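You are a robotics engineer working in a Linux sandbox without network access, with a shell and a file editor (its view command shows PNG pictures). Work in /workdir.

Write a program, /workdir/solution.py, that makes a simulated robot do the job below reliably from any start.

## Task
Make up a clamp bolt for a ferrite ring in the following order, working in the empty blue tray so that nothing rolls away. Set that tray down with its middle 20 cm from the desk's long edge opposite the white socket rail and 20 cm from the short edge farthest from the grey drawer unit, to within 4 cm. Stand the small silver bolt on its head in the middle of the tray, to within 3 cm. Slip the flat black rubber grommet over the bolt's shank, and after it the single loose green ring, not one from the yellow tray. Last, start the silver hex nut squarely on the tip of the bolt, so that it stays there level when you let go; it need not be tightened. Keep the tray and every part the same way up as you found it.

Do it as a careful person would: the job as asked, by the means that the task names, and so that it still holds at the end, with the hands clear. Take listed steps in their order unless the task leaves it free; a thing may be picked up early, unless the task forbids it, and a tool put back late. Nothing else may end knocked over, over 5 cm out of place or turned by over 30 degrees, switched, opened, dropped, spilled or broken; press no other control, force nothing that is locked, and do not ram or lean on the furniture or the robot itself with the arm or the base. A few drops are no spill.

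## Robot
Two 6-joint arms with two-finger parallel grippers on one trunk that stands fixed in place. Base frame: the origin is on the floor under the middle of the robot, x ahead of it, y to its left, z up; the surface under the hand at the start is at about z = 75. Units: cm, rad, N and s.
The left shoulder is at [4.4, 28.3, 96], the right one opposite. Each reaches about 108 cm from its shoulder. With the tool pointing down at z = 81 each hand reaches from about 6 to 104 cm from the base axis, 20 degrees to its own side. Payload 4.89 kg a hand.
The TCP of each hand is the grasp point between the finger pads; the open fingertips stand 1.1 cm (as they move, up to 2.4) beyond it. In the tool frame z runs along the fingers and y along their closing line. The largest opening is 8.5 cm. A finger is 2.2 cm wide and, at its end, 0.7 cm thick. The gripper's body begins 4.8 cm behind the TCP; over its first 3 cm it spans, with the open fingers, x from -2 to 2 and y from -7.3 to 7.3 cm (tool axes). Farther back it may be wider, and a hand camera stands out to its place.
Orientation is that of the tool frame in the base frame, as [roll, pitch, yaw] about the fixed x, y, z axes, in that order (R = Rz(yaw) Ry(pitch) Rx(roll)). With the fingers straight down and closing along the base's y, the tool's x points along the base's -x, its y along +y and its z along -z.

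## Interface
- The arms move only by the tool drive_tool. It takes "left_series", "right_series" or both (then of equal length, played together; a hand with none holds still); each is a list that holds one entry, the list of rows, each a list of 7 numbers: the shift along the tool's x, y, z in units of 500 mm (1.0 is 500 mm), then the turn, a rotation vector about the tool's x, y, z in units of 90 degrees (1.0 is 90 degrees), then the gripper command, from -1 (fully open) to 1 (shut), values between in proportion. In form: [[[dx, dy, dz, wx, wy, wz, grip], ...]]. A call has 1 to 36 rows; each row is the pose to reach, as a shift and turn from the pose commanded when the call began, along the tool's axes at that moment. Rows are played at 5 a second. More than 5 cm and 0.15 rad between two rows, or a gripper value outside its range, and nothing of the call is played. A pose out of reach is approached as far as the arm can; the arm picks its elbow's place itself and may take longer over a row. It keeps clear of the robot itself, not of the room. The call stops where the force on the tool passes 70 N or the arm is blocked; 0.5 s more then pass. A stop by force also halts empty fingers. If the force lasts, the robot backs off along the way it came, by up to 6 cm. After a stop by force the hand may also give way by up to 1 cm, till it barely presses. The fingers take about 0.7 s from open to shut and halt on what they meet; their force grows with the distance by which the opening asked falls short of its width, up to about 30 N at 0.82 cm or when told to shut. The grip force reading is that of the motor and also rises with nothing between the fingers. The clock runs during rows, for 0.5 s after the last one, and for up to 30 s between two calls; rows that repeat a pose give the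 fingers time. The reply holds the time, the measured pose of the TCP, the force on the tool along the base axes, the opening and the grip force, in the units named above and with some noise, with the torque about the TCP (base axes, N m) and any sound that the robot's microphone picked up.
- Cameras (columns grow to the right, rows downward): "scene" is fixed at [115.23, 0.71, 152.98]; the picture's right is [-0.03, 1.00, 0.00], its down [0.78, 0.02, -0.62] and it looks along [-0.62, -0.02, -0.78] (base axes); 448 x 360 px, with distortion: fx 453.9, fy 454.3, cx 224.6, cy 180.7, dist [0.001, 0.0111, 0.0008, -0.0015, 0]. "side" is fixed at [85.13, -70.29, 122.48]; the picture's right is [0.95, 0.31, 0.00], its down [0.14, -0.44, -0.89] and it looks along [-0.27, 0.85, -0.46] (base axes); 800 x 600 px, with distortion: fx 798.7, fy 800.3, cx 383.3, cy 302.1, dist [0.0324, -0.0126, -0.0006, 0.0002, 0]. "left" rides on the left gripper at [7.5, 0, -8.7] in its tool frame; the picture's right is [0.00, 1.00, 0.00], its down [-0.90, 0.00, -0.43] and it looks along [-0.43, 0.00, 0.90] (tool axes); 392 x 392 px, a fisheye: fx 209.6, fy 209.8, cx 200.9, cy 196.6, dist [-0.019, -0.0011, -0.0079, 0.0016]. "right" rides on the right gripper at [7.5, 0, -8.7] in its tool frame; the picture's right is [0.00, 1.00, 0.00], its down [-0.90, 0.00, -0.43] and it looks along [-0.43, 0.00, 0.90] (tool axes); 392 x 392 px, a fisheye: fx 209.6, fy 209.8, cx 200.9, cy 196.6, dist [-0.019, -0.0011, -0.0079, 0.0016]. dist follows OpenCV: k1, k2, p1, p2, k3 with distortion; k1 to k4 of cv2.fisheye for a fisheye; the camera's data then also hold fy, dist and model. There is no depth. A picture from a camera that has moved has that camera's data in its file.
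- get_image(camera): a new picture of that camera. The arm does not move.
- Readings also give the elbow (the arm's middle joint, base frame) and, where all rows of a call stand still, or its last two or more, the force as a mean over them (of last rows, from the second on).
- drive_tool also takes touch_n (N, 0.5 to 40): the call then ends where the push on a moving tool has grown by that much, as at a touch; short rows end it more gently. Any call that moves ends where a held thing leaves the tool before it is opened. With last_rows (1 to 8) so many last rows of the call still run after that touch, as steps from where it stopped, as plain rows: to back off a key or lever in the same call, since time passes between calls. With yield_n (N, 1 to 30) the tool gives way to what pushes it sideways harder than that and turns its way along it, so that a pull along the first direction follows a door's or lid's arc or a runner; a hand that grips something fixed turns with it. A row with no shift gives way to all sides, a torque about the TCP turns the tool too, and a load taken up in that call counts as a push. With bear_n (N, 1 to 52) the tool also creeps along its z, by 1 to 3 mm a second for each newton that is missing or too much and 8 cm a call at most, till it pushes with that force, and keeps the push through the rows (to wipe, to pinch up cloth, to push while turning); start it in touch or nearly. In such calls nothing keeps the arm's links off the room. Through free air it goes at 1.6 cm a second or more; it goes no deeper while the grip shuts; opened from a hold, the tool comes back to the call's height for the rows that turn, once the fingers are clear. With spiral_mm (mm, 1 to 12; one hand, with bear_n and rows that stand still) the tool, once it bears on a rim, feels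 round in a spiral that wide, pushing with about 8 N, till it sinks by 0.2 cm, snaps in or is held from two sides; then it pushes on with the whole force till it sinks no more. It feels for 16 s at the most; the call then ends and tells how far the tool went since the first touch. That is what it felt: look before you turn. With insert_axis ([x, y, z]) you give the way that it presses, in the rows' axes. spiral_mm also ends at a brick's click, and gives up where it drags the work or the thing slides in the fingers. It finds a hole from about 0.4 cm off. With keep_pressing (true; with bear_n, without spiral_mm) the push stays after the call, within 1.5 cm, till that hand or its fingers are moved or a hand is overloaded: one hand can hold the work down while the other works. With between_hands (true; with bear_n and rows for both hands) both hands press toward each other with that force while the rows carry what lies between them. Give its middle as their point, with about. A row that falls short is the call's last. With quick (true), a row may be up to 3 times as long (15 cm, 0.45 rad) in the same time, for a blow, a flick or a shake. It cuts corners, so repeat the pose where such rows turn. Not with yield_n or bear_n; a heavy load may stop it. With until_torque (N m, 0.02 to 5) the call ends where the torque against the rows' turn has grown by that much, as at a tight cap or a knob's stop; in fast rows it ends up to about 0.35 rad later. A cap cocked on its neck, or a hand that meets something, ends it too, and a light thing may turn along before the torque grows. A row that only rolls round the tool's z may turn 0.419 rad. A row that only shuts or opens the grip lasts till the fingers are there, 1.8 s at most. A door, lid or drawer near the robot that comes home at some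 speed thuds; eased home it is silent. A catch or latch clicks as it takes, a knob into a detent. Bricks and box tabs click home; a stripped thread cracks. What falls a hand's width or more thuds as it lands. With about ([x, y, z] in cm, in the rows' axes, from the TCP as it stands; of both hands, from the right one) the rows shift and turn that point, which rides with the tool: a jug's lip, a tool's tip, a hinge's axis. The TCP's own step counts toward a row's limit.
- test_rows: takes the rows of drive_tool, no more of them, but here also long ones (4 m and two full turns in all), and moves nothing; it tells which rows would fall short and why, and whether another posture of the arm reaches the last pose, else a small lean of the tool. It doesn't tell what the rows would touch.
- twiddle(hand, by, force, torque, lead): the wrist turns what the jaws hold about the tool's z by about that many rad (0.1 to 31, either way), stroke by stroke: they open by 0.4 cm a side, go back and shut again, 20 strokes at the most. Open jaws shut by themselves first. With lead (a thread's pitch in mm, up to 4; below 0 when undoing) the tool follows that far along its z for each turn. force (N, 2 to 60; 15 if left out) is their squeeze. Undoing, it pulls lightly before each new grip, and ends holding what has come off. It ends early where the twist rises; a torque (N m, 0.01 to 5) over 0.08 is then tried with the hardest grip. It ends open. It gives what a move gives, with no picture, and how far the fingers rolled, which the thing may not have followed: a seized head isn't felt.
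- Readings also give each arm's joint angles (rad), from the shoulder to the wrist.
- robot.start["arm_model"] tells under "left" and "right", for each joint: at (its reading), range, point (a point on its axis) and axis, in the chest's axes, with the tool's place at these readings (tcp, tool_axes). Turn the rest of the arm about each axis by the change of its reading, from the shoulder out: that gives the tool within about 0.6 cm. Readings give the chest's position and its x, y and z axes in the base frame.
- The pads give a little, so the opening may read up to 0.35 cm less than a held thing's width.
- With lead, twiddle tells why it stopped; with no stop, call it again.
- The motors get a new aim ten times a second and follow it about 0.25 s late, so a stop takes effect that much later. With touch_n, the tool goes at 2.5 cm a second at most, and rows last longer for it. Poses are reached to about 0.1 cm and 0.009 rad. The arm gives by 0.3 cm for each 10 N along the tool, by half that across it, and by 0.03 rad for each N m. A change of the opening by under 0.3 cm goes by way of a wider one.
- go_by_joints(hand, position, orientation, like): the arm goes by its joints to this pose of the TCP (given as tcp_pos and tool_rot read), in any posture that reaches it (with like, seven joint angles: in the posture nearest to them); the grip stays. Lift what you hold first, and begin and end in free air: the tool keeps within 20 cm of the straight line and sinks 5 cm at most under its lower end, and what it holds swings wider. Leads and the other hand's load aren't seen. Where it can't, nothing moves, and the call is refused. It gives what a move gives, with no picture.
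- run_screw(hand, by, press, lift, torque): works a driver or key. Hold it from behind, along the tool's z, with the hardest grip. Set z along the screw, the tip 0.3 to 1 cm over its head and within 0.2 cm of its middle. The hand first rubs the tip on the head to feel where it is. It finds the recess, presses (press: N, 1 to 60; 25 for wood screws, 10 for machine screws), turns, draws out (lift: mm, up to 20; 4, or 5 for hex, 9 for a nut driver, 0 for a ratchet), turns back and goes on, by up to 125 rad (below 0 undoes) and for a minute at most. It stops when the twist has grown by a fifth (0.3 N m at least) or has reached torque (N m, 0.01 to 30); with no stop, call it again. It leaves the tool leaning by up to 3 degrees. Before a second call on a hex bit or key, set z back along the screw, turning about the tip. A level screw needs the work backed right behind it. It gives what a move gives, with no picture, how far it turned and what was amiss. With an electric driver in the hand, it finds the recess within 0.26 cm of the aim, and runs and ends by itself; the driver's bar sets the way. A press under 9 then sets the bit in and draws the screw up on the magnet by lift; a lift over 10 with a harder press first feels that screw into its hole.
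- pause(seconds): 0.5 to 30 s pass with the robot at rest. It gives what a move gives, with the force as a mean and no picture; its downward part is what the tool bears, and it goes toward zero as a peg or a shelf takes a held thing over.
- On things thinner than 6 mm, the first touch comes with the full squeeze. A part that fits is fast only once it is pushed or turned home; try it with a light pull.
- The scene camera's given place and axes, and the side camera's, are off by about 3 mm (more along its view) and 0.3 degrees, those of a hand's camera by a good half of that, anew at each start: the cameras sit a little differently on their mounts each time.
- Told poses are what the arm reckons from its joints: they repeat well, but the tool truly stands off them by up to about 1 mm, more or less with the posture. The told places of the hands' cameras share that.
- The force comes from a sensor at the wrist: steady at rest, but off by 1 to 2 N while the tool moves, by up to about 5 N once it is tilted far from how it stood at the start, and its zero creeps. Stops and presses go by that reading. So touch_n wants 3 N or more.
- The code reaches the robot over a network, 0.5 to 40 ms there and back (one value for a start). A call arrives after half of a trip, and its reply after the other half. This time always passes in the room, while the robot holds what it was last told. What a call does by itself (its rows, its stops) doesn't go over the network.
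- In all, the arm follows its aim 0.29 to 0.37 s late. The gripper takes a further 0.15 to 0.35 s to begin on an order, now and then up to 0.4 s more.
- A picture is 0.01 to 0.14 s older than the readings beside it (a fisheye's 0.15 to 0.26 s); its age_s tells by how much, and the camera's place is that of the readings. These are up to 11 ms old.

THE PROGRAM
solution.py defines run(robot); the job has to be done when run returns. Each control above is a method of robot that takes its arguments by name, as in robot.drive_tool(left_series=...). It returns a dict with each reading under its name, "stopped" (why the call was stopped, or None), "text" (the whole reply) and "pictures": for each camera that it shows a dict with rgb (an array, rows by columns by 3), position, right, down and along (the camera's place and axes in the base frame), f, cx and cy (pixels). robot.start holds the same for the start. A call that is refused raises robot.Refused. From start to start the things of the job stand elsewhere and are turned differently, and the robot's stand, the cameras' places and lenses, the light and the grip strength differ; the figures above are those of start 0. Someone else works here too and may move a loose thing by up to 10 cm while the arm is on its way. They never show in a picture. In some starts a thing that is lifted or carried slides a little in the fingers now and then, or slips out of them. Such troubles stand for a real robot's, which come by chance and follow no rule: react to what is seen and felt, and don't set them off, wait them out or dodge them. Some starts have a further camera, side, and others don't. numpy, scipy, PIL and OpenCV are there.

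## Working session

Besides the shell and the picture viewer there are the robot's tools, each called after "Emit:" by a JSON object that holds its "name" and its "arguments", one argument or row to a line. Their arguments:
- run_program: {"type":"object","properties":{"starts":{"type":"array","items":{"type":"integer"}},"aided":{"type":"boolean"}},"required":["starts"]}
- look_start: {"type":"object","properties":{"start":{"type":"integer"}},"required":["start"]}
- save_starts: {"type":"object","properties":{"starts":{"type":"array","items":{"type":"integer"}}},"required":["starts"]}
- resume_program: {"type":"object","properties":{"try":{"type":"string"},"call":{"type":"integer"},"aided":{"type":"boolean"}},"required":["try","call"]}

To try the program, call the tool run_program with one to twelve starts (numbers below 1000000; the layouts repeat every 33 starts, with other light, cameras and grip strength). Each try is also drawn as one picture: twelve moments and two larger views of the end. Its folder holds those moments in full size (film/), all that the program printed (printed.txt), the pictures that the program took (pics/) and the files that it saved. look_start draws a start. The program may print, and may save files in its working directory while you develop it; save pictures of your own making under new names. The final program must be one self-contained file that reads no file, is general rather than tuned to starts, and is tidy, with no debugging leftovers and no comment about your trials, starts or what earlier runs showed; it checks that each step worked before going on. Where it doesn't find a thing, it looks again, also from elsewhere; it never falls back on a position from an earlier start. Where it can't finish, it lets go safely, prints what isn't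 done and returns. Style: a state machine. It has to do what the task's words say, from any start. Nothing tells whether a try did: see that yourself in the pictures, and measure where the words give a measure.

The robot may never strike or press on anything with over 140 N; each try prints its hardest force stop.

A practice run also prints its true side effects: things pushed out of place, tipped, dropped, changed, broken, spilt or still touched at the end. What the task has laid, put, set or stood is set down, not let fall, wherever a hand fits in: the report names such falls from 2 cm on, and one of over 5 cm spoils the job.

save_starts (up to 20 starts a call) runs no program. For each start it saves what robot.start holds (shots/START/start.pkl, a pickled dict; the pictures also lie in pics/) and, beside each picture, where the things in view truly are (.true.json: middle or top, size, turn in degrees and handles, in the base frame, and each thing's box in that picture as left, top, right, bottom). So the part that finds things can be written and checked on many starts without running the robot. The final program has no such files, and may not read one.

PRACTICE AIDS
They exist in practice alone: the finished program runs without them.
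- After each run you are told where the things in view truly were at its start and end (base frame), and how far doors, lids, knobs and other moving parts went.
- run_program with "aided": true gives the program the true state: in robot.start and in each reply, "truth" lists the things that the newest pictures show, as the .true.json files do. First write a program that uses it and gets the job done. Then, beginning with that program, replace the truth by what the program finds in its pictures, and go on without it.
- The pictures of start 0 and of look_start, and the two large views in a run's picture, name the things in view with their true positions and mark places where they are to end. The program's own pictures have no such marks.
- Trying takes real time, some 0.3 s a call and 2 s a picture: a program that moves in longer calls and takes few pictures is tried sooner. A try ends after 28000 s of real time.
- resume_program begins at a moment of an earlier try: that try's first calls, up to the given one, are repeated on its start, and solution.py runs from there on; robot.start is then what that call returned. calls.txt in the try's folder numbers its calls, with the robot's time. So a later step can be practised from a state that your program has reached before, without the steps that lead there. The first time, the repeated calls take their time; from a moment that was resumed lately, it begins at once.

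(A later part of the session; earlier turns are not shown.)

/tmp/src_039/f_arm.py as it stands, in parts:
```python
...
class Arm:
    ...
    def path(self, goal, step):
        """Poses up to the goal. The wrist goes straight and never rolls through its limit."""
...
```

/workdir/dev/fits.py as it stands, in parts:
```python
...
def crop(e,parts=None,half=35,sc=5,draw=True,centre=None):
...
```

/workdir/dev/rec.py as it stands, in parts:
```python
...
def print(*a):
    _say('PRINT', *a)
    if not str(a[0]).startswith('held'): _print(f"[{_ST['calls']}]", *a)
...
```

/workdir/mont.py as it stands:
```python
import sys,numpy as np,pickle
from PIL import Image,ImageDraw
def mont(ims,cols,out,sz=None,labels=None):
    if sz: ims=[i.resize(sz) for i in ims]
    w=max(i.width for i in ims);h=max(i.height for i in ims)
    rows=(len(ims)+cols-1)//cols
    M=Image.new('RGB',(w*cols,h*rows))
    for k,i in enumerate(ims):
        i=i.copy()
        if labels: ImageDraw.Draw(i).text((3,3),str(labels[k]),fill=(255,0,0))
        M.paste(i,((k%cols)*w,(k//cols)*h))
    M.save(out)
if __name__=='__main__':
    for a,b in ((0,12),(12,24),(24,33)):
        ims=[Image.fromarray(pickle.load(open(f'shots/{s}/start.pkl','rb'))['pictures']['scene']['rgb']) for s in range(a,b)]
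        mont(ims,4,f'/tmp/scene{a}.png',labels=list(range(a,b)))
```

Emit:
{"name": "run_program", "arguments": {
  "starts": [660,661,662,663,664,665,666,667,668,669,670,671]
}}

```text
start 660: the program ran to its end; ended at 711 s after 274 calls; force stops 0; side effects: none; picture: runs/039_start660/film.png
truly, at the start (base frame, cm): blue board tray middle [76.2, 15.3, 76.1], turned -121.0 degrees; desk top top [120.2, 21.2, 75.0], turned -135.0 degrees; M6 bolt middle [85.6, 3.4, 76.0], turned 61.0 degrees; blue board tray top [76.2, 15.3, 75.2], turned -121.0 degrees; rubber grommet middle [68.4, 4.8, 75.2], turned -36.0 degrees; green ferrite ring middle [82.4, -0.3, 75.5], turned -39.0 degrees; M6 nut middle [84.6, -18.5, 75.2], turned 61.0 degrees; green plug middle [83.6, -35.4, 75.3], turned -98.0 degrees; brass spacer middle [84.8, -8.6, 75.5], turned -135.0 degrees; transformer wire middle [85.6, -39.5, 75.3]; transformer wire middle [85.9, -39.5, 75.3]; driver dust cap middle [88.3, -37.3, 75.8], turned -43.0 degrees; gate transformer board middle [83.8, -44.4, 76.4], turned 40.0 degrees; driver board middle [90.8, -35.0, 76.0], turned 47.0 degrees; blue plug middle [83.3, -48.8, 76.0], turned -131.0 degrees; 4A gate lead plug middle [95.1, -31.8, 75.3], turned -155.0 degrees
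truly, at the end (base frame, cm): blue board tray middle [63.4, -6.6, 76.1], turned 170.0 degrees; desk top top [120.2, 21.2, 75.0], turned -135.0 degrees; M6 bolt middle [63.6, -6.6, 76.2], turned -44.0 degrees; blue board tray top [63.4, -6.6, 75.2], turned 170.0 degrees; rubber grommet middle [63.6, -6.6, 75.9], turned -4.0 degrees; green ferrite ring middle [63.6, -6.6, 76.6], turned 165.0 degrees; M6 nut middle [63.6, -6.7, 77.5], turned 140.0 degrees
truly, parts that move: bench supply voltage knob turns from 0 (shut) to 270 (open) degrees: 0 at the start, 0 to 0 on the way, 0 at the end; bench supply current limit knob turns from 0 (shut) to 270 (open) degrees: 135 at the start, 135 to 135 on the way, 135 at the end; bench supply power button slides from 0 (shut) to 2 (open) mm: -0 at the start, -0 to -0 on the way, -0 at the end; kit tester function knob turns from 0 (shut) to 270 (open) degrees: 0 at the start, 0 to 0 on the way, 0 at the end; pulse rate knob turns from 0 (shut) to 270 (open) degrees: 0 at the start, 0 to 0 on the way, 0 at the end
ADD_RING: the ring is no longer where it was

start 661: the program ran to its end; ended at 895 s after 355 calls; force stops 0; side effects: none; picture: runs/039_start661/film.png
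truly, at the start (base frame, cm): blue board tray middle [64.5, 6.8, 76.1], turned -112.0 degrees; desk top top [120.2, 21.2, 75.0], turned -135.0 degrees; M6 bolt middle [75.9, -14.3, 76.0], turned -100.0 degrees; blue board tray top [64.5, 6.8, 75.2], turned -112.0 degrees; rubber grommet middle [82.6, 0.2, 75.2], turned -76.0 degrees; green ferrite ring middle [84.7, -12.6, 75.5], turned 86.0 degrees; M6 nut middle [52.2, -19.4, 75.2], turned 152.0 degrees; brass spacer middle [88.4, -4.9, 75.5], turned -135.0 degrees; supply lead plug middle [98.0, 3.2, 75.3], turned -135.0 degrees; green plug middle [83.6, -35.4, 75.3], turned -98.0 degrees; gate transformer board middle [83.8, -44.4, 76.4], turned 40.0 degrees; transformer wire middle [85.6, -39.5, 75.3]; transformer wire middle [85.9, -39.4, 75.3]; blue plug middle [83.3, -48.8, 76.0], turned -131.0 degrees; yellow plug middle [83.4, -48.9, 75.3], turned 48.0 degrees; driver dust cap middle [88.3, -37.3, 75.8], turned -43.0 degrees
truly, at the end (base frame, cm): blue board tray middle [63.6, -6.4, 76.1], turned 28.0 degrees; desk top top [120.2, 21.2, 75.0], turned -135.0 degrees; M6 bolt middle [63.6, -5.7, 76.2], turned -96.0 degrees; blue board tray top [63.6, -6.4, 75.2], turned 28.0 degrees; rubber grommet middle [63.6, -5.8, 75.9], turned -51.0 degrees; green ferrite ring middle [63.7, -5.7, 76.6], turned 56.0 degrees; M6 nut middle [63.6, -5.7, 77.5], turned 40.0 degrees; blue plug middle [83.3, -48.8, 76.0], turned -131.0 degrees; yellow plug middle [83.4, -48.9, 75.3], turned 48.0 degrees
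truly, parts that move: bench supply voltage knob turns from 0 (shut) to 270 (open) degrees: 0 at the start, 0 to 0 on the way, 0 at the end; bench supply current limit knob turns from 0 (shut) to 270 (open) degrees: 135 at the start, 135 to 135 on the way, 135 at the end; bench supply power button slides from 0 (shut) to 2 (open) mm: -0 at the start, -0 to -0 on the way, -0 at the end; kit tester function knob turns from 0 (shut) to 270 (open) degrees: 0 at the start, 0 to 0 on the way, 0 at the end; yellow-ringed fibre plug's bayonet sleeve turns from 90 (shut) to 0 (open) degrees: 0 at the start, 0 to 0 on the way, 0 at the end; pulse width knob turns from 0 (shut) to 270 (open) degrees: 0 at the start, 0 to 0 on the way, 0 at the end; pulse rate knob turns from 0 (shut) to 270 (open) degrees: 0 at the start, 0 to 0 on the way, 0 at the end
ADD_GROMMET: the grommet did not come down onto its seat
ADD_GROMMET: the grommet is no longer where it was

start 662: the program ran to its end; ended at 578 s after 221 calls; force stops 0; side effects: none; picture: runs/039_start662/film.png
truly, at the start (base frame, cm): blue board tray middle [86.8, 20.9, 76.1], turned 128.0 degrees; M6 bolt middle [61.1, -18.9, 76.0], turned 39.0 degrees; blue board tray top [86.8, 20.9, 75.2], turned 128.0 degrees; rubber grommet middle [86.0, -9.9, 75.2], turned 64.0 degrees; green ferrite ring middle [62.7, -31.6, 75.5], turned 21.0 degrees; M6 nut middle [85.7, -32.8, 75.2], turned -95.0 degrees; green plug middle [87.1, -38.9, 75.3], turned -98.0 degrees; gate transformer board middle [87.4, -47.9, 76.4], turned 40.0 degrees; transformer wire middle [89.2, -43.1, 75.3]; transformer wire middle [89.4, -43.0, 75.3]; blue plug middle [86.8, -52.3, 76.0], turned -131.0 degrees;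 driver dust cap middle [91.8, -40.8, 75.8], turned -43.0 degrees; brass spacer middle [86.0, -14.4, 75.5], turned -135.0 degrees; driver board middle [94.4, -38.5, 76.0], turned 47.0 degrees
truly, at the end (base frame, cm): blue board tray middle [67.5, -10.9, 76.1], turned 147.0 degrees; desk top top [123.7, 17.7, 75.0], turned -135.0 degrees; M6 bolt middle [67.1, -10.8, 76.2], turned 16.0 degrees; blue board tray top [67.5, -10.9, 75.2], turned 147.0 degrees; rubber grommet middle [67.2, -10.8, 75.9], turned 34.0 degrees; green ferrite ring middle [67.2, -10.8, 76.6], turned 40.0 degrees; M6 nut middle [67.2, -10.9, 77.5], turned 10.0 degrees
truly, parts that move: bench supply current limit knob turns from 0 (shut) to 270 (open) degrees: 135 at the start, 135 to 135 on the way, 135 at the end; bench supply voltage knob turns from 0 (shut) to 270 (open) degrees: 0 at the start, 0 to 0 on the way, 0 at the end; bench supply power button slides from 0 (shut) to 2 (open) mm: -0 at the start, -0 to -0 on the way, -0 at the end; pulse rate knob turns from 0 (shut) to 270 (open) degrees: 0 at the start, 0 to 0 on the way, 0 at the end

start 663: the program ran to its end; ended at 545 s after 211 calls; force stops 0; side effects: none; picture: runs/039_start663/film.png
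truly, at the start (base frame, cm): blue board tray middle [73.8, 25.6, 76.1], turned -147.0 degrees; desk top top [113.1, 21.2, 75.0], turned -135.0 degrees; M6 bolt middle [80.5, 17.7, 76.0], turned 76.0 degrees; blue board tray top [73.8, 25.6, 75.2], turned -147.0 degrees; rubber grommet middle [76.7, -6.4, 75.2], turned 35.0 degrees; green ferrite ring middle [83.0, -26.7, 75.5], turned 134.0 degrees; M6 nut middle [72.4, -5.7, 75.2], turned 28.0 degrees; green plug middle [76.5, -35.4, 75.3], turned -98.0 degrees; transformer wire middle [78.5, -39.5, 75.3]; transformer wire middle [78.8, -39.5, 75.3]; driver dust cap middle [81.2, -37.3, 75.8], turned -43.0 degrees; driver board middle [83.8, -35.0, 76.0], turned 47.0 degrees; supply lead plug middle [90.9, 3.1, 75.3], turned -135.0 degrees; brass spacer middle [87.2, 0.9, 75.5], turned -135.0 degrees; gate transformer board middle [76.8, -44.4, 76.4], turned 40.0 degrees
truly, at the end (base frame, cm): blue board tray middle [57.2, -7.5, 76.1], turned -177.0 degrees; desk top top [113.1, 21.2, 75.0], turned -135.0 degrees; M6 bolt middle [57.3, -7.6, 76.2], turned 67.0 degrees; blue board tray top [57.2, -7.5, 75.2], turned -177.0 degrees; rubber grommet middle [57.3, -7.7, 75.9], turned 29.0 degrees; green ferrite ring middle [57.4, -7.7, 76.6], turned 154.0 degrees; M6 nut middle [57.3, -7.7, 77.5], turned 140.0 degrees; blue plug middle [76.2, -48.8, 76.0], turned -131.0 degrees; gate transformer board middle [76.8, -44.4, 76.4], turned 40.0 degrees; green plug middle [76.5, -35.4, 75.3], turned -98.0 degrees; transformer wire middle [78.5, -39.5, 75.3]; transformer wire middle [78.8, -39.5, 75.3]; red pulse box middle [82.5, -49.2, 76.1], turned 45.0 degrees; feedback sense lead middle [82.7, -53.0, 75.5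]; overcurrent sense lead middle [82.8, -52.6, 75.5]; driver dust cap middle [81.2, -37.3, 75.8], turned -43.0 degrees
truly, parts that move: bench supply voltage knob turns from 0 (shut) to 270 (open) degrees: 0 at the start, 0 to 0 on the way, 0 at the end; bench supply current limit knob turns from 0 (shut) to 270 (open) degrees: 135 at the start, 135 to 135 on the way, 135 at the end; kit tester function knob turns from 0 (shut) to 270 (open) degrees: 0 at the start, 0 to 0 on the way, 0 at the end; bench supply power button slides from 0 (shut) to 2 (open) mm: -0 at the start, -0 to -0 on the way, -0 at the end; yellow-ringed fibre plug's bayonet sleeve turns from 90 (shut) to 0 (open) degrees: 0 at the start, 0 to 0 on the way, 0 at the end; pulse rate knob turns from 0 (shut) to 270 (open) degrees: 0 at the start, 0 to 0 on the way, 0 at the end

start 664: the program ran to its end; ended at 720 s after 274 calls; force stops 0; side effects: none; picture: runs/039_start664/film.png
truly, at the start (base frame, cm): blue board tray middle [109.4, 24.3, 76.1], turned -54.0 degrees; desk top top [127.3, 21.2, 75.0], turned -135.0 degrees; M6 bolt middle [94.6, -9.9, 76.0], turned -153.0 degrees; blue board tray top [109.4, 24.3, 75.2], turned -54.0 degrees; rubber grommet middle [98.8, 12.0, 75.2], turned -61.0 degrees; green ferrite ring middle [85.3, 6.5, 75.5], turned -19.0 degrees; M6 nut middle [85.3, -35.9, 75.2], turned 15.0 degrees; green plug middle [90.6, -35.4, 75.3], turned -98.0 degrees; gate transformer board middle [90.9, -44.4, 76.4], turned 40.0 degrees; transformer wire middle [92.7, -39.5, 75.3]; transformer wire middle [93.0, -39.4, 75.3]; driver dust cap middle [95.3, -37.3, 75.8], turned -43.0 degrees; driver board middle [97.9, -35.0,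 76.0], turned 47.0 degrees; red pulse box middle [96.6, -49.1, 76.1], turned 45.0 degrees
truly, at the end (base frame, cm): blue board tray middle [70.8, -7.6, 76.1], turned -64.0 degrees; desk top top [127.3, 21.2, 75.0], turned -135.0 degrees; M6 bolt middle [70.9, -7.7, 76.2], turned -151.0 degrees; blue board tray top [70.8, -7.6, 75.2], turned -64.0 degrees; rubber grommet middle [70.9, -7.6, 75.9], turned -40.0 degrees; green ferrite ring middle [71.0, -7.6, 76.6], turned -9.0 degrees; M6 nut middle [70.9, -7.7, 77.5], turned 70.0 degrees
truly, parts that move: bench supply voltage knob turns from 0 (shut) to 270 (open) degrees: 0 at the start, 0 to 0 on the way, 0 at the end; bench supply current limit knob turns from 0 (shut) to 270 (open) degrees: 135 at the start, 135 to 135 on the way, 135 at the end; bench supply power button slides from 0 (shut) to 2 (open) mm: -0 at the start, -0 to -0 on the way, -0 at the end; kit tester function knob turns from 0 (shut) to 270 (open) degrees: 0 at the start, 0 to 0 on the way, 0 at the end; pulse rate knob turns from 0 (shut) to 270 (open) degrees: 0 at the start, 0 to 0 on the way, 0 at the end; pulse width knob turns from 0 (shut) to 270 (open) degrees: 0 at the start, 0 to 0 on the way, 0 at the end
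ADD_RING: the ring is no longer where it was

start 665: the program ran to its end; ended at 937 s after 383 calls; force stops 0; side effects: ferrite ring tipped; picture: runs/039_start665/film.png
truly, at the start (base frame, cm): blue board tray middle [60.2, 8.6, 76.1], turned 125.0 degrees; desk top top [120.2, 21.2, 75.0], turned -135.0 degrees; M6 bolt middle [76.6, -20.9, 76.0], turned -93.0 degrees; blue board tray top [60.2, 8.6, 75.2], turned 125.0 degrees; rubber grommet middle [92.8, 24.9, 75.2], turned 77.0 degrees; green ferrite ring middle [89.0, -0.9, 75.5], turned 124.0 degrees; M6 nut middle [69.7, -33.4, 75.2], turned -73.0 degrees; green plug middle [83.6, -35.4, 75.3], turned -98.0 degrees; transformer wire middle [85.6, -39.5, 75.3]; transformer wire middle [85.9, -39.5, 75.3]; gate transformer board middle [83.8, -44.4, 76.4], turned 40.0 degrees; brass spacer middle [87.0, -6.3, 75.5], turned -135.0 degrees; driver board middle [90.8, -35.0, 76.0], turned 47.0 degrees; blue plug middle [83.3, -48.8, 76.0], turned -131.0 degrees; supply lead plug middle [98.0, 3.1, 75.3], turned -135.0 degrees
truly, at the end (base frame, cm): blue board tray middle [63.3, -7.0, 76.1], turned 145.0 degrees; desk top top [120.2, 21.2, 75.0], turned -135.0 degrees; M6 bolt middle [63.8, -7.1, 76.2], turned -74.0 degrees; blue board tray top [63.3, -7.0, 75.2], turned 145.0 degrees; rubber grommet middle [63.8, -7.1, 75.9], turned 123.0 degrees; green ferrite ring middle [63.8, -7.0, 76.6], turned -33.0 degrees; M6 nut middle [63.9, -7.0, 77.5], turned -60.0 degrees
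truly, parts that move: bench supply current limit knob turns from 0 (shut) to 270 (open) degrees: 135 at the start, 135 to 135 on the way, 135 at the end; bench supply power button slides from 0 (shut) to 2 (open) mm: -0 at the start, -0 to -0 on the way, -0 at the end; kit tester function knob turns from 0 (shut) to 270 (open) degrees: 0 at the start, 0 to 0 on the way, 0 at the end; bench supply voltage knob turns from 0 (shut) to 270 (open) degrees: 0 at the start, 0 to 0 on the way, 0 at the end; pulse rate knob turns from 0 (shut) to 270 (open) degrees: 0 at the start, 0 to 0 on the way, 0 at the end; yellow-ringed fibre plug's bayonet sleeve turns from 90 (shut) to 0 (open) degrees: 0 at the start, 0 to 0 on the way, 0 at the end
ADD_GROMMET: the grommet is no longer where it was
ADD_GROMMET: the load slipped out of the fingers
ADD_RING: the load slipped out of the fingers

start 666: the program ran to its end; ended at 776 s after 299 calls; force stops 0; side effects: none; picture: runs/039_start666/film.png
truly, at the start (base frame, cm): blue board tray middle [82.7, 27.3, 76.1], turned -107.0 degrees; desk top top [123.7, 24.8, 75.0], turned -135.0 degrees; M6 bolt middle [89.4, -15.5, 76.0], turned 82.0 degrees; blue board tray top [82.7, 27.3, 75.2], turned -107.0 degrees; rubber grommet middle [92.7, 11.1, 75.2], turned -79.0 degrees; green ferrite ring middle [88.7, -24.2, 75.5], turned -84.0 degrees; M6 nut middle [95.4, -17.4, 75.2], turned 47.0 degrees; green plug middle [87.1, -31.9, 75.3], turned -98.0 degrees; gate transformer board middle [87.4, -40.8, 76.4], turned 40.0 degrees; transformer wire middle [89.1, -36.0, 75.3]; transformer wire middle [89.4, -35.9, 75.3]; driver dust cap middle [91.8, -33.8, 75.8], turned -43.0 degrees; blue plug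 middle [86.8, -45.3, 76.0], turned -131.0 degrees; driver board middle [94.4, -31.5, 76.0], turned 47.0 degrees; red pulse box middle [93.1, -45.6, 76.1], turned 45.0 degrees; power bridge board middle [98.9, -37.0, 77.8], turned 45.0 degrees
truly, at the end (base frame, cm): blue board tray middle [67.2, -3.5, 76.1], turned -177.0 degrees; desk top top [123.7, 24.8, 75.0], turned -135.0 degrees; M6 bolt middle [67.3, -3.7, 76.2], turned 93.0 degrees; blue board tray top [67.2, -3.5, 75.2], turned -177.0 degrees; rubber grommet middle [67.3, -3.6, 75.9], turned -91.0 degrees; green ferrite ring middle [67.3, -3.6, 76.6], turned -15.0 degrees; M6 nut middle [67.3, -3.7, 77.5], turned 70.0 degrees
truly, parts that move: bench supply voltage knob turns from 0 (shut) to 270 (open) degrees: 0 at the start, 0 to 0 on the way, 0 at the end; bench supply current limit knob turns from 0 (shut) to 270 (open) degrees: 135 at the start, 135 to 135 on the way, 135 at the end; bench supply power button slides from 0 (shut) to 2 (open) mm: -0 at the start, -0 to -0 on the way, -0 at the end; kit tester function knob turns from 0 (shut) to 270 (open) degrees: 0 at the start, 0 to 0 on the way, 0 at the end
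ADD_GROMMET: the load slipped out of the fingers

start 667: the program ran to its end; ended at 688 s after 269 calls; force stops 0; side effects: bolt tipped; picture: runs/039_start667/film.png
truly, at the start (base frame, cm): blue board tray middle [70.5, 14.9, 76.1], turned -159.0 degrees; M6 bolt middle [94.7, 5.9, 76.0], turned 149.0 degrees; blue board tray top [70.5, 14.9, 75.2], turned -159.0 degrees; rubber grommet middle [97.0, -10.4, 75.2], turned 1.0 degrees; green ferrite ring middle [75.9, 1.1, 75.5], turned 23.0 degrees; M6 nut middle [71.0, -20.4, 75.2], turned 38.0 degrees; green plug middle [83.6, -35.4, 75.3], turned -98.0 degrees; gate transformer board middle [83.8, -44.4, 76.4], turned 40.0 degrees; transformer wire middle [85.6, -39.5, 75.3]; transformer wire middle [85.9, -39.4, 75.3]; blue plug middle [83.3, -48.8, 76.0], turned -131.0 degrees; driver dust cap middle [88.3, -37.3, 75.8], turned -43.0 degrees; brass spacer middle [82.1, -11.2, 75.5], turned -135.0 degrees; driver board middle [90.9, -35.0, 76.0], turned 47.0 degrees; pulse rate knob middle [86.5, -49.9, 76.2], turned to 0.0 degrees (shut 0.0, open 270.0); pulse width knob middle [87.6, -51.0, 76.2], turned to 0.0 degrees (shut 0.0, open 270.0)
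truly, at the end (base frame, cm): blue board tray middle [63.7, -7.2, 76.1], turned -180.0 degrees; M6 bolt middle [64.1, -4.4, 75.7], turned 35.0 degrees; blue board tray top [63.7, -7.2, 75.2], turned -180.0 degrees; rubber grommet middle [97.0, -10.4, 75.2], turned 1.0 degrees; green ferrite ring middle [75.9, 1.1, 75.5], turned 23.0 degrees; M6 nut middle [71.0, -20.4, 75.2], turned 38.0 degrees; blue plug middle [83.3, -48.8, 76.0], turned -131.0 degrees
truly, parts that move: pulse rate knob turns from 0 (shut) to 270 (open) degrees: 0 at the start, 0 to 0 on the way, 0 at the end; pulse width knob turns from 0 (shut) to 270 (open) degrees: 0 at the start, 0 to 0 on the way, 0 at the end; bench supply voltage knob turns from 0 (shut) to 270 (open) degrees: 0 at the start, 0 to 0 on the way, 0 at the end; bench supply current limit knob turns from 0 (shut) to 270 (open) degrees: 135 at the start, 135 to 135 on the way, 135 at the end; bench supply power button slides from 0 (shut) to 2 (open) mm: -0 at the start, -0 to -0 on the way, -0 at the end; kit tester function knob turns from 0 (shut) to 270 (open) degrees: 0 at the start, 0 to 0 on the way, 0 at the end; yellow-ringed fibre plug's bayonet sleeve turns from 90 (shut) to 0 (open) degrees: 0 at the start, 0 to 0 on the way, 0 at the end
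STAND_BOLT: the load slipped out of the fingers
STAND_BOLT: the load slipped out of the fingers
STAND_BOLT: the fingers closed on 0.00 cm, not on the fallen bolt
STAND_BOLT: the load slipped out of the fingers
STAND_BOLT: the fingers closed on 0.41 cm, not on the fallen bolt
STAND_BOLT: the fingers closed on 0.00 cm, not on the fallen bolt
STAND_BOLT: the fingers closed on 0.00 cm, not on the fallen bolt
STAND_BOLT: the fingers closed on 0.56 cm, not on the fallen bolt
STAND_BOLT: the fingers closed on 0.56 cm, not on the fallen bolt
Giving up at STAND_BOLT.
Not done: bolt, grommet, ring, nut

start 668: the program ran to its end; ended at 690 s after 252 calls; force stops 0; side effects: none; picture: runs/039_start668/film.png
truly, at the start (base frame, cm): blue board tray middle [71.4, 14.3, 76.1], turned -158.0 degrees; desk top top [116.7, 17.7, 75.0], turned -135.0 degrees; M6 bolt middle [98.4, 14.2, 76.0], turned -89.0 degrees; blue board tray top [71.4, 14.3, 75.2], turned -158.0 degrees; rubber grommet middle [94.0, 4.8, 75.2], turned -32.0 degrees; green ferrite ring middle [66.8, -21.6, 75.5], turned 4.0 degrees; M6 nut middle [88.4, -8.2, 75.2], turned -145.0 degrees; green plug middle [80.0, -38.9, 75.3], turned -98.0 degrees; transformer wire middle [82.1, -43.1, 75.3]; transformer wire middle [82.3, -43.0, 75.3]; driver board middle [87.3, -38.5, 76.0], turned 47.0 degrees; gate transformer board middle [80.3, -47.9, 76.4], turned 40.0 degrees; 4A gate lead plug middle [91.6, -35.3, 75.3], turned -155.0 degrees
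truly, at the end (base frame, cm): blue board tray middle [60.1, -10.2, 76.1], turned -171.0 degrees; desk top top [116.7, 17.7, 75.0], turned -135.0 degrees; M6 bolt middle [59.8, -9.9, 76.2], turned -121.0 degrees; blue board tray top [60.1, -10.2, 75.2], turned -171.0 degrees; rubber grommet middle [59.8, -9.9, 75.9], turned 125.0 degrees; green ferrite ring middle [59.9, -9.9, 76.6], turned 24.0 degrees; M6 nut middle [59.8, -9.9, 77.5], turned -100.0 degrees; gate transformer board middle [80.3, -47.9, 76.4], turned 40.0 degrees; green plug middle [80.0, -38.9, 75.3], turned -98.0 degrees; transformer wire middle [82.1, -43.1, 75.3]; transformer wire middle [82.3, -43.0, 75.3]
truly, parts that move: bench supply voltage knob turns from 0 (shut) to 270 (open) degrees: 0 at the start, 0 to 0 on the way, 0 at the end; bench supply current limit knob turns from 0 (shut) to 270 (open) degrees: 135 at the start, 135 to 135 on the way, 135 at the end; bench supply power button slides from 0 (shut) to 2 (open) mm: -0 at the start, -0 to -0 on the way, -0 at the end; kit tester function knob turns from 0 (shut) to 270 (open) degrees: 0 at the start, 0 to 0 on the way, 0 at the end; pulse rate knob turns from 0 (shut) to 270 (open) degrees: 0 at the start, 0 to 0 on the way, 0 at the end; yellow-ringed fibre plug's bayonet sleeve turns from 90 (shut) to 0 (open) degrees: 0 at the start, 0 to 0 on the way, 0 at the end
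SET_TRAY: the load slipped out of the fingers
ADD_GROMMET: the load slipped out of the fingers

start 669: the program ran to its end; ended at 876 s after 343 calls; force stops 0; side effects: none; picture: runs/039_start669/film.png
truly, at the start (base frame, cm): blue board tray middle [65.1, 2.9, 76.1], turned -176.0 degrees; M6 bolt middle [72.9, -17.2, 76.0], turned -139.0 degrees; blue board tray top [65.1, 2.9, 75.2], turned -176.0 degrees; rubber grommet middle [92.8, -12.1, 75.2], turned -36.0 degrees; green ferrite ring middle [92.2, -18.1, 75.5], turned -119.0 degrees; M6 nut middle [61.5, -24.0, 75.2], turned 86.0 degrees; green plug middle [76.5, -35.4, 75.3], turned -98.0 degrees; transformer wire middle [78.5, -39.5, 75.3]; gate transformer board middle [76.8, -44.4, 76.4], turned 40.0 degrees; transformer wire middle [78.8, -39.4, 75.3]; blue plug middle [76.2, -48.8, 76.0], turned -131.0 degrees; driver board middle [83.8, -35.0, 76.0], turned 47.0 degrees; yellow plug middle [76.3, -48.9, 75.3], turned 48.0 degrees; power bridge board middle [88.3, -40.5, 77.8], turned 45.0 degrees; pulse width knob middle [80.5, -51.0, 76.2], turned to 0.0 degrees (shut 0.0, open 270.0); red pulse box middle [82.5, -49.2, 76.1], turned 45.0 degrees
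truly, at the end (base frame, cm): blue board tray middle [57.1, -7.1, 76.1], turned 144.0 degrees; desk top top [113.1, 21.2, 75.0], turned -135.0 degrees; M6 bolt middle [57.2, -6.5, 76.2], turned -130.0 degrees; blue board tray top [57.1, -7.1, 75.2], turned 144.0 degrees; rubber grommet middle [57.2, -6.5, 75.9], turned -164.0 degrees; green ferrite ring middle [57.2, -6.6, 76.6], turned 40.0 degrees; M6 nut middle [57.2, -6.5, 77.5], turned 60.0 degrees; blue plug middle [76.2, -48.8, 76.0], turned -131.0 degrees; yellow plug middle [76.3, -48.9, 75.3], turned 48.0 degrees; gate transformer board middle [76.8, -44.4, 76.4], turned 40.0 degrees; pulse width knob middle [80.5, -51.0, 76.2], turned to 0.0 degrees (shut 0.0, open 270.0); green plug middle [76.5, -35.4, 75.3], turned -98.0 degrees; transformer wire middle [78.5, -39.5, 75.3]; transformer wire middle [78.8, -39.4, 75.3]; red pulse box middle [82.5, -49.2, 76.1], turned 45.0 degrees; feedback sense lead middle [82.7, -53.0, 75.5]
truly, parts that move: pulse width knob turns from 0 (shut) to 270 (open) degrees: 0 at the start, 0 to 0 on the way, 0 at the end; bench supply voltage knob turns from 0 (shut) to 270 (open) degrees: 0 at the start, 0 to 0 on the way, 0 at the end; bench supply current limit knob turns from 0 (shut) to 270 (open) degrees: 135 at the start, 135 to 135 on the way, 135 at the end; bench supply power button slides from 0 (shut) to 2 (open) mm: -0 at the start, -0 to -0 on the way, -0 at the end; kit tester function knob turns from 0 (shut) to 270 (open) degrees: 0 at the start, 0 to 0 on the way, 0 at the end; yellow-ringed fibre plug's bayonet sleeve turns from 90 (shut) to 0 (open) degrees: 0 at the start, 0 to 0 on the way, 0 at the end
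ADD_GROMMET: the load slipped out of the fingers
ADD_GROMMET: the grommet did not come down onto its seat
LET_GO: the load slipped out of the fingers

start 670: the program ran to its end; ended at 701 s after 280 calls; force stops 0; side effects: none; picture: runs/039_start670/film.png
truly, at the start (base frame, cm): blue board tray middle [84.3, 20.8, 76.1], turned 86.0 degrees; desk top top [120.2, 21.2, 75.0], turned -135.0 degrees; M6 bolt middle [94.7, 3.0, 76.0], turned -45.0 degrees; blue board tray top [84.3, 20.8, 75.2], turned 86.0 degrees; rubber grommet middle [94.9, -10.2, 75.2], turned 180.0 degrees; green ferrite ring middle [73.7, 8.6, 75.5], turned -11.0 degrees; M6 nut middle [58.8, -27.5, 75.2], turned -37.0 degrees
truly, at the end (base frame, cm): blue board tray middle [63.5, -7.1, 76.1], turned -34.0 degrees; desk top top [120.2, 21.2, 75.0], turned -135.0 degrees; M6 bolt middle [63.5, -7.3, 76.2], turned -75.0 degrees; blue board tray top [63.5, -7.1, 75.2], turned -34.0 degrees; rubber grommet middle [63.5, -7.3, 75.9], turned -14.0 degrees; green ferrite ring middle [63.5, -7.3, 76.6], turned -11.0 degrees; M6 nut middle [63.5, -7.3, 77.5], turned 30.0 degrees; blue plug middle [83.3, -48.8, 76.0], turned -131.0 degrees
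truly, parts that move: bench supply voltage knob turns from 0 (shut) to 270 (open) degrees: 0 at the start, 0 to 0 on the way, 0 at the end; bench supply current limit knob turns from 0 (shut) to 270 (open) degrees: 135 at the start, 135 to 135 on the way, 135 at the end; bench supply power button slides from 0 (shut) to 2 (open) mm: -0 at the start, -0 to -0 on the way, -0 at the end; kit tester function knob turns from 0 (shut) to 270 (open) degrees: 0 at the start, 0 to 0 on the way, 0 at the end; yellow-ringed fibre plug's bayonet sleeve turns from 90 (shut) to 0 (open) degrees: 0 at the start, 0 to 0 on the way, 0 at the end; pulse width knob turns from 0 (shut) to 270 (open) degrees: 0 at the start, 0 to 0 on the way, 0 at the end; pulse rate knob turns from 0 (shut) to 270 (open) degrees: 0 at the start, 0 to 0 on the way, 0 at the end

start 671: the program ran to its end; ended at 769 s after 302 calls; force stops 0; side effects: none; picture: runs/039_start671/film.png
truly, at the start (base frame, cm): blue board tray middle [79.8, 15.8, 76.1], turned -156.0 degrees; desk top top [120.2, 21.2, 75.0], turned -135.0 degrees; M6 bolt middle [89.8, 2.8, 76.0], turned -89.0 degrees; blue board tray top [79.8, 15.8, 75.2], turned -156.0 degrees; rubber grommet middle [87.8, -8.6, 75.2], turned -108.0 degrees; green ferrite ring middle [72.9, 3.9, 75.5], turned -148.0 degrees; M6 nut middle [77.8, -1.7, 75.2], turned -63.0 degrees; green plug middle [83.6, -35.4, 75.3], turned -98.0 degrees; transformer wire middle [85.6, -39.5, 75.3]; transformer wire middle [85.9, -39.5, 75.3]; driver dust cap middle [88.3, -37.3, 75.8], turned -43.0 degrees; gate transformer board middle [83.8, -44.4, 76.4], turned 40.0 degrees; driver board middle [90.8, -35.0, 76.0], turned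 47.0 degrees; blue plug middle [83.3, -48.8, 76.0], turned -131.0 degrees; 4A gate lead plug middle [95.1, -31.8, 75.3], turned -155.0 degrees; pulse rate knob middle [86.5, -49.9, 76.2], turned to 0.0 degrees (shut 0.0, open 270.0)
truly, at the end (base frame, cm): blue board tray middle [63.6, -6.9, 76.1], turned 174.0 degrees; desk top top [120.2, 21.2, 75.0], turned -135.0 degrees; M6 bolt middle [63.5, -7.0, 76.2], turned -77.0 degrees; blue board tray top [63.6, -6.9, 75.2], turned 174.0 degrees; rubber grommet middle [63.5, -7.0, 75.9], turned -75.0 degrees; green ferrite ring middle [63.5, -7.0, 76.6], turned -118.0 degrees; M6 nut middle [63.5, -7.1, 77.5], turned -20.0 degrees; blue plug middle [83.3, -48.8, 76.0], turned -131.0 degrees
truly, parts that move: pulse rate knob turns from 0 (shut) to 270 (open) degrees: 0 at the start, 0 to 0 on the way, 0 at the end; bench supply voltage knob turns from 0 (shut) to 270 (open) degrees: 0 at the start, 0 to 0 on the way, 0 at the end; bench supply current limit knob turns from 0 (shut) to 270 (open) degrees: 135 at the start, 135 to 135 on the way, 135 at the end; bench supply power button slides from 0 (shut) to 2 (open) mm: -0 at the start, -0 to -0 on the way, -0 at the end; kit tester function knob turns from 0 (shut) to 270 (open) degrees: 0 at the start, 0 to 0 on the way, 0 at the end; yellow-ringed fibre plug's bayonet sleeve turns from 90 (shut) to 0 (open) degrees: 0 at the start, 0 to 0 on the way, 0 at the end; pulse width knob turns from 0 (shut) to 270 (open) degrees: 0 at the start, 0 to 0 on the way, 0 at the end
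ADD_GROMMET: the grommet did not come down onto its seat
```

```bash
cd /workdir; ls runs/039_start665 runs/039_start665/pics | head -30; grep -n -i "left the" runs/039_start665/calls.txt | cut -c1-250; sed -n 1,12p runs/039_start665/calls.txt | cut -c1-250; cat runs/036_*/printed.txt | cut -c1-1500
```

```text
runs/039_start665:
calls.txt
film
film.png
pics
printed.txt
solution.py

runs/039_start665/pics:
000_left.json
000_left.png
000_right.json
000_right.png
000_scene.json
000_scene.png
000_side.json
000_side.png
004_right.json
004_right.png
006_right.json
006_right.png
008_right.json
008_right.png
012_left.json
012_left.png
015_left.json
015_left.png
017_left.json
017_left.png
020_left.json
1 2.8 s drive_tool
2 5.0 s drive_tool
3 5.0 s get_image
4 7.1 s drive_tool
5 7.1 s get_image
6 9.7 s drive_tool
7 9.7 s get_image
8 14.3 s drive_tool
9 17.9 s drive_tool
10 18.0 s get_image
11 23.2 s drive_tool
12 23.2 s get_image
48 carries; 2:n s0.6 h1.25 at12/21 (-5.4,0.1) T0 | 4:n s0.6 h2.7 at29/29 (-0.7,-0.0) T0 | 11:n s0.6 h2.7 at20/20 (-2.9,-0.0) T0 | 16:n s0.6 h2.7 at21/22 (-6.1,-0.1) T0 | 23:n s0.6 h2.7 at19/23 (-5.3,0.0) T0 | 30:n s0.6 h1.25 at19/21 (-5.5,0.0) T0 | 31:n s0.6 h2.7 at10/23 (-5.0,0.0) T0
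48 carries; 4:n s0.6 h2.7 at20/21 (-5.2,0.2) T0 | 11:n s0.6 h2.7 at28/30 (-5.3,0.0) T0 | 20:n s0.6 h2.7 at13/27 (-1.5,0.5) T0 | 21:n s0.25 h2.7 at14/20 (-5.4,-0.2) T0 | 22:n s0.6 h1.25 at6/23 (-1.1,-0.1) T0 | 30:n s0.6 h1.25 at23/24 (-5.4,-0.1) T0 | 39:n s0.6 h2.7 at18/18 (-3.6,0.4) T0 | 40:n s0.6 h2.7 at13/21 (-5.2,0.0) T0
48 carries; 10:n s0.6 h1.25 at25/25 (-2.5,0.1) T0 | 25:n s0.25 h2.7 at8/28 (-5.3,0.0) T0 | 32:n s0.6 h2.7 at0/30 (0.0,0.1) T0 | 35:n s0.6 h2.7 at0/24 (0.1,0.1) T0 | 37:n s0.25 h2.7 at22/22 (0.2,0.1) T0 | 38:n s0.6 h1.25 at8/22 (-5.4,-0.1) T0 | 42:n s0.6 h1.25 at18/26 (-5.2,0.0) T0 | 47:n s0.6 h2.7 at11/20 (-5.3,0.0) T0
48 carries; 2:n s0.6 h1.25 at7/19 (-5.3,0.0) T0 | 8:n s0.6 h2.7 at25/25 (0.0,0.0) T0 | 9:n s0.25 h2.7 at0/22 (0.1,0.0) T0 | 27:n s0.6 h2.7 at22/22 (-0.2,0.1) T0 | 30:n s0.6 h1.25 at11/26 (-5.2,0.1) T0 | 31:n s0.6 h2.7 at25/25 (-2.5,0.0) T0 | 34:n s0.6 h1.25 at26/26 (-0.0,-0.0) T0 | 36:n s0.6 h2.7 at7/22 (-5.4,0.2) T0 | 44:n s0.6 h2.7 at24/24 (-0.0,-0.1) T0
```

View /workdir/runs/039_start665/film.png

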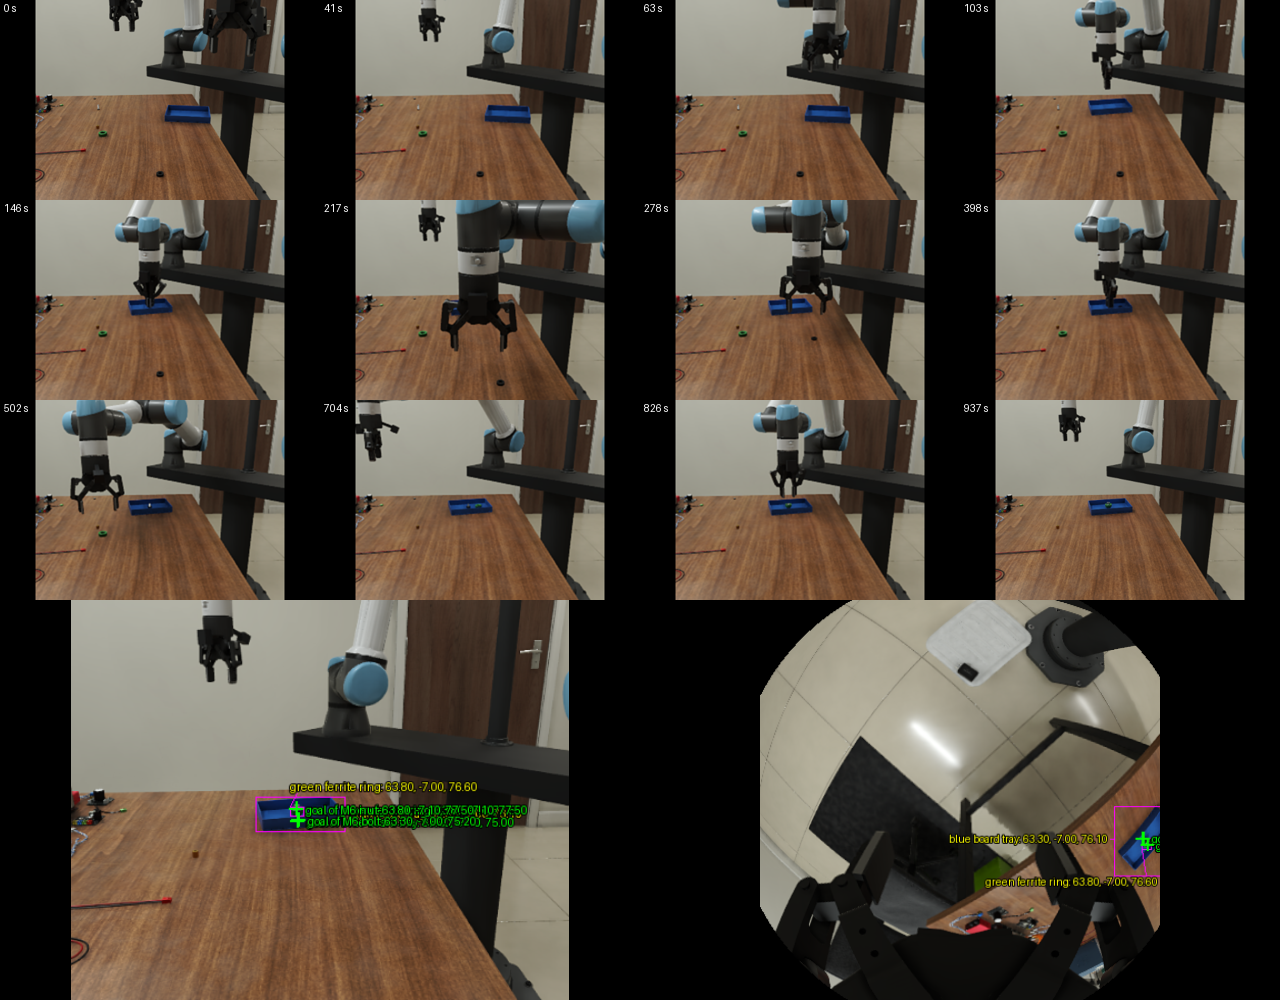

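```bash
cd /workdir && cat > dev/picsheet.py <<'EOF'
import sys,glob,json; sys.path.insert(0,'/workdir')
import numpy as np
from PIL import Image
from mont import mont
run,a,b=sys.argv[1],int(sys.argv[2]),int(sys.argv[3]); crop=len(sys.argv)>4
fs=sorted((f for f in glob.glob(f'runs/{run}/pics/*.png') if not f.split('/')[-1].startswith('000')),key=lambda f:int(f.split('/')[-1].split('_')[0]))
print(len(fs))
ims=[];lab=[]
for f in fs[a:b]:
    im=Image.open(f).convert('RGB')
    ims.append(im.crop((110,110,290,290)).resize((300,300),Image.BICUBIC) if crop else im.resize((300,300))); lab.append(f.split('/')[-1][:-4])
mont(ims,5,'/tmp/v.png',labels=lab)
EOF
ls runs/039_start665/pics/*.png | wc -l; python dev/picsheet.py 039_start665 -34 -19 c; cp /tmp/v.png /tmp/v1.png; ls runs/039_start667/pics/*.png | wc -l;  python dev/picsheet.py 039_start667 -45 -20 c; cp /tmp/v.png /tmp/v2.png; python dev/picsheet.py 039_start667 -20 999 c
```

```text
89
85
79
75
75
```

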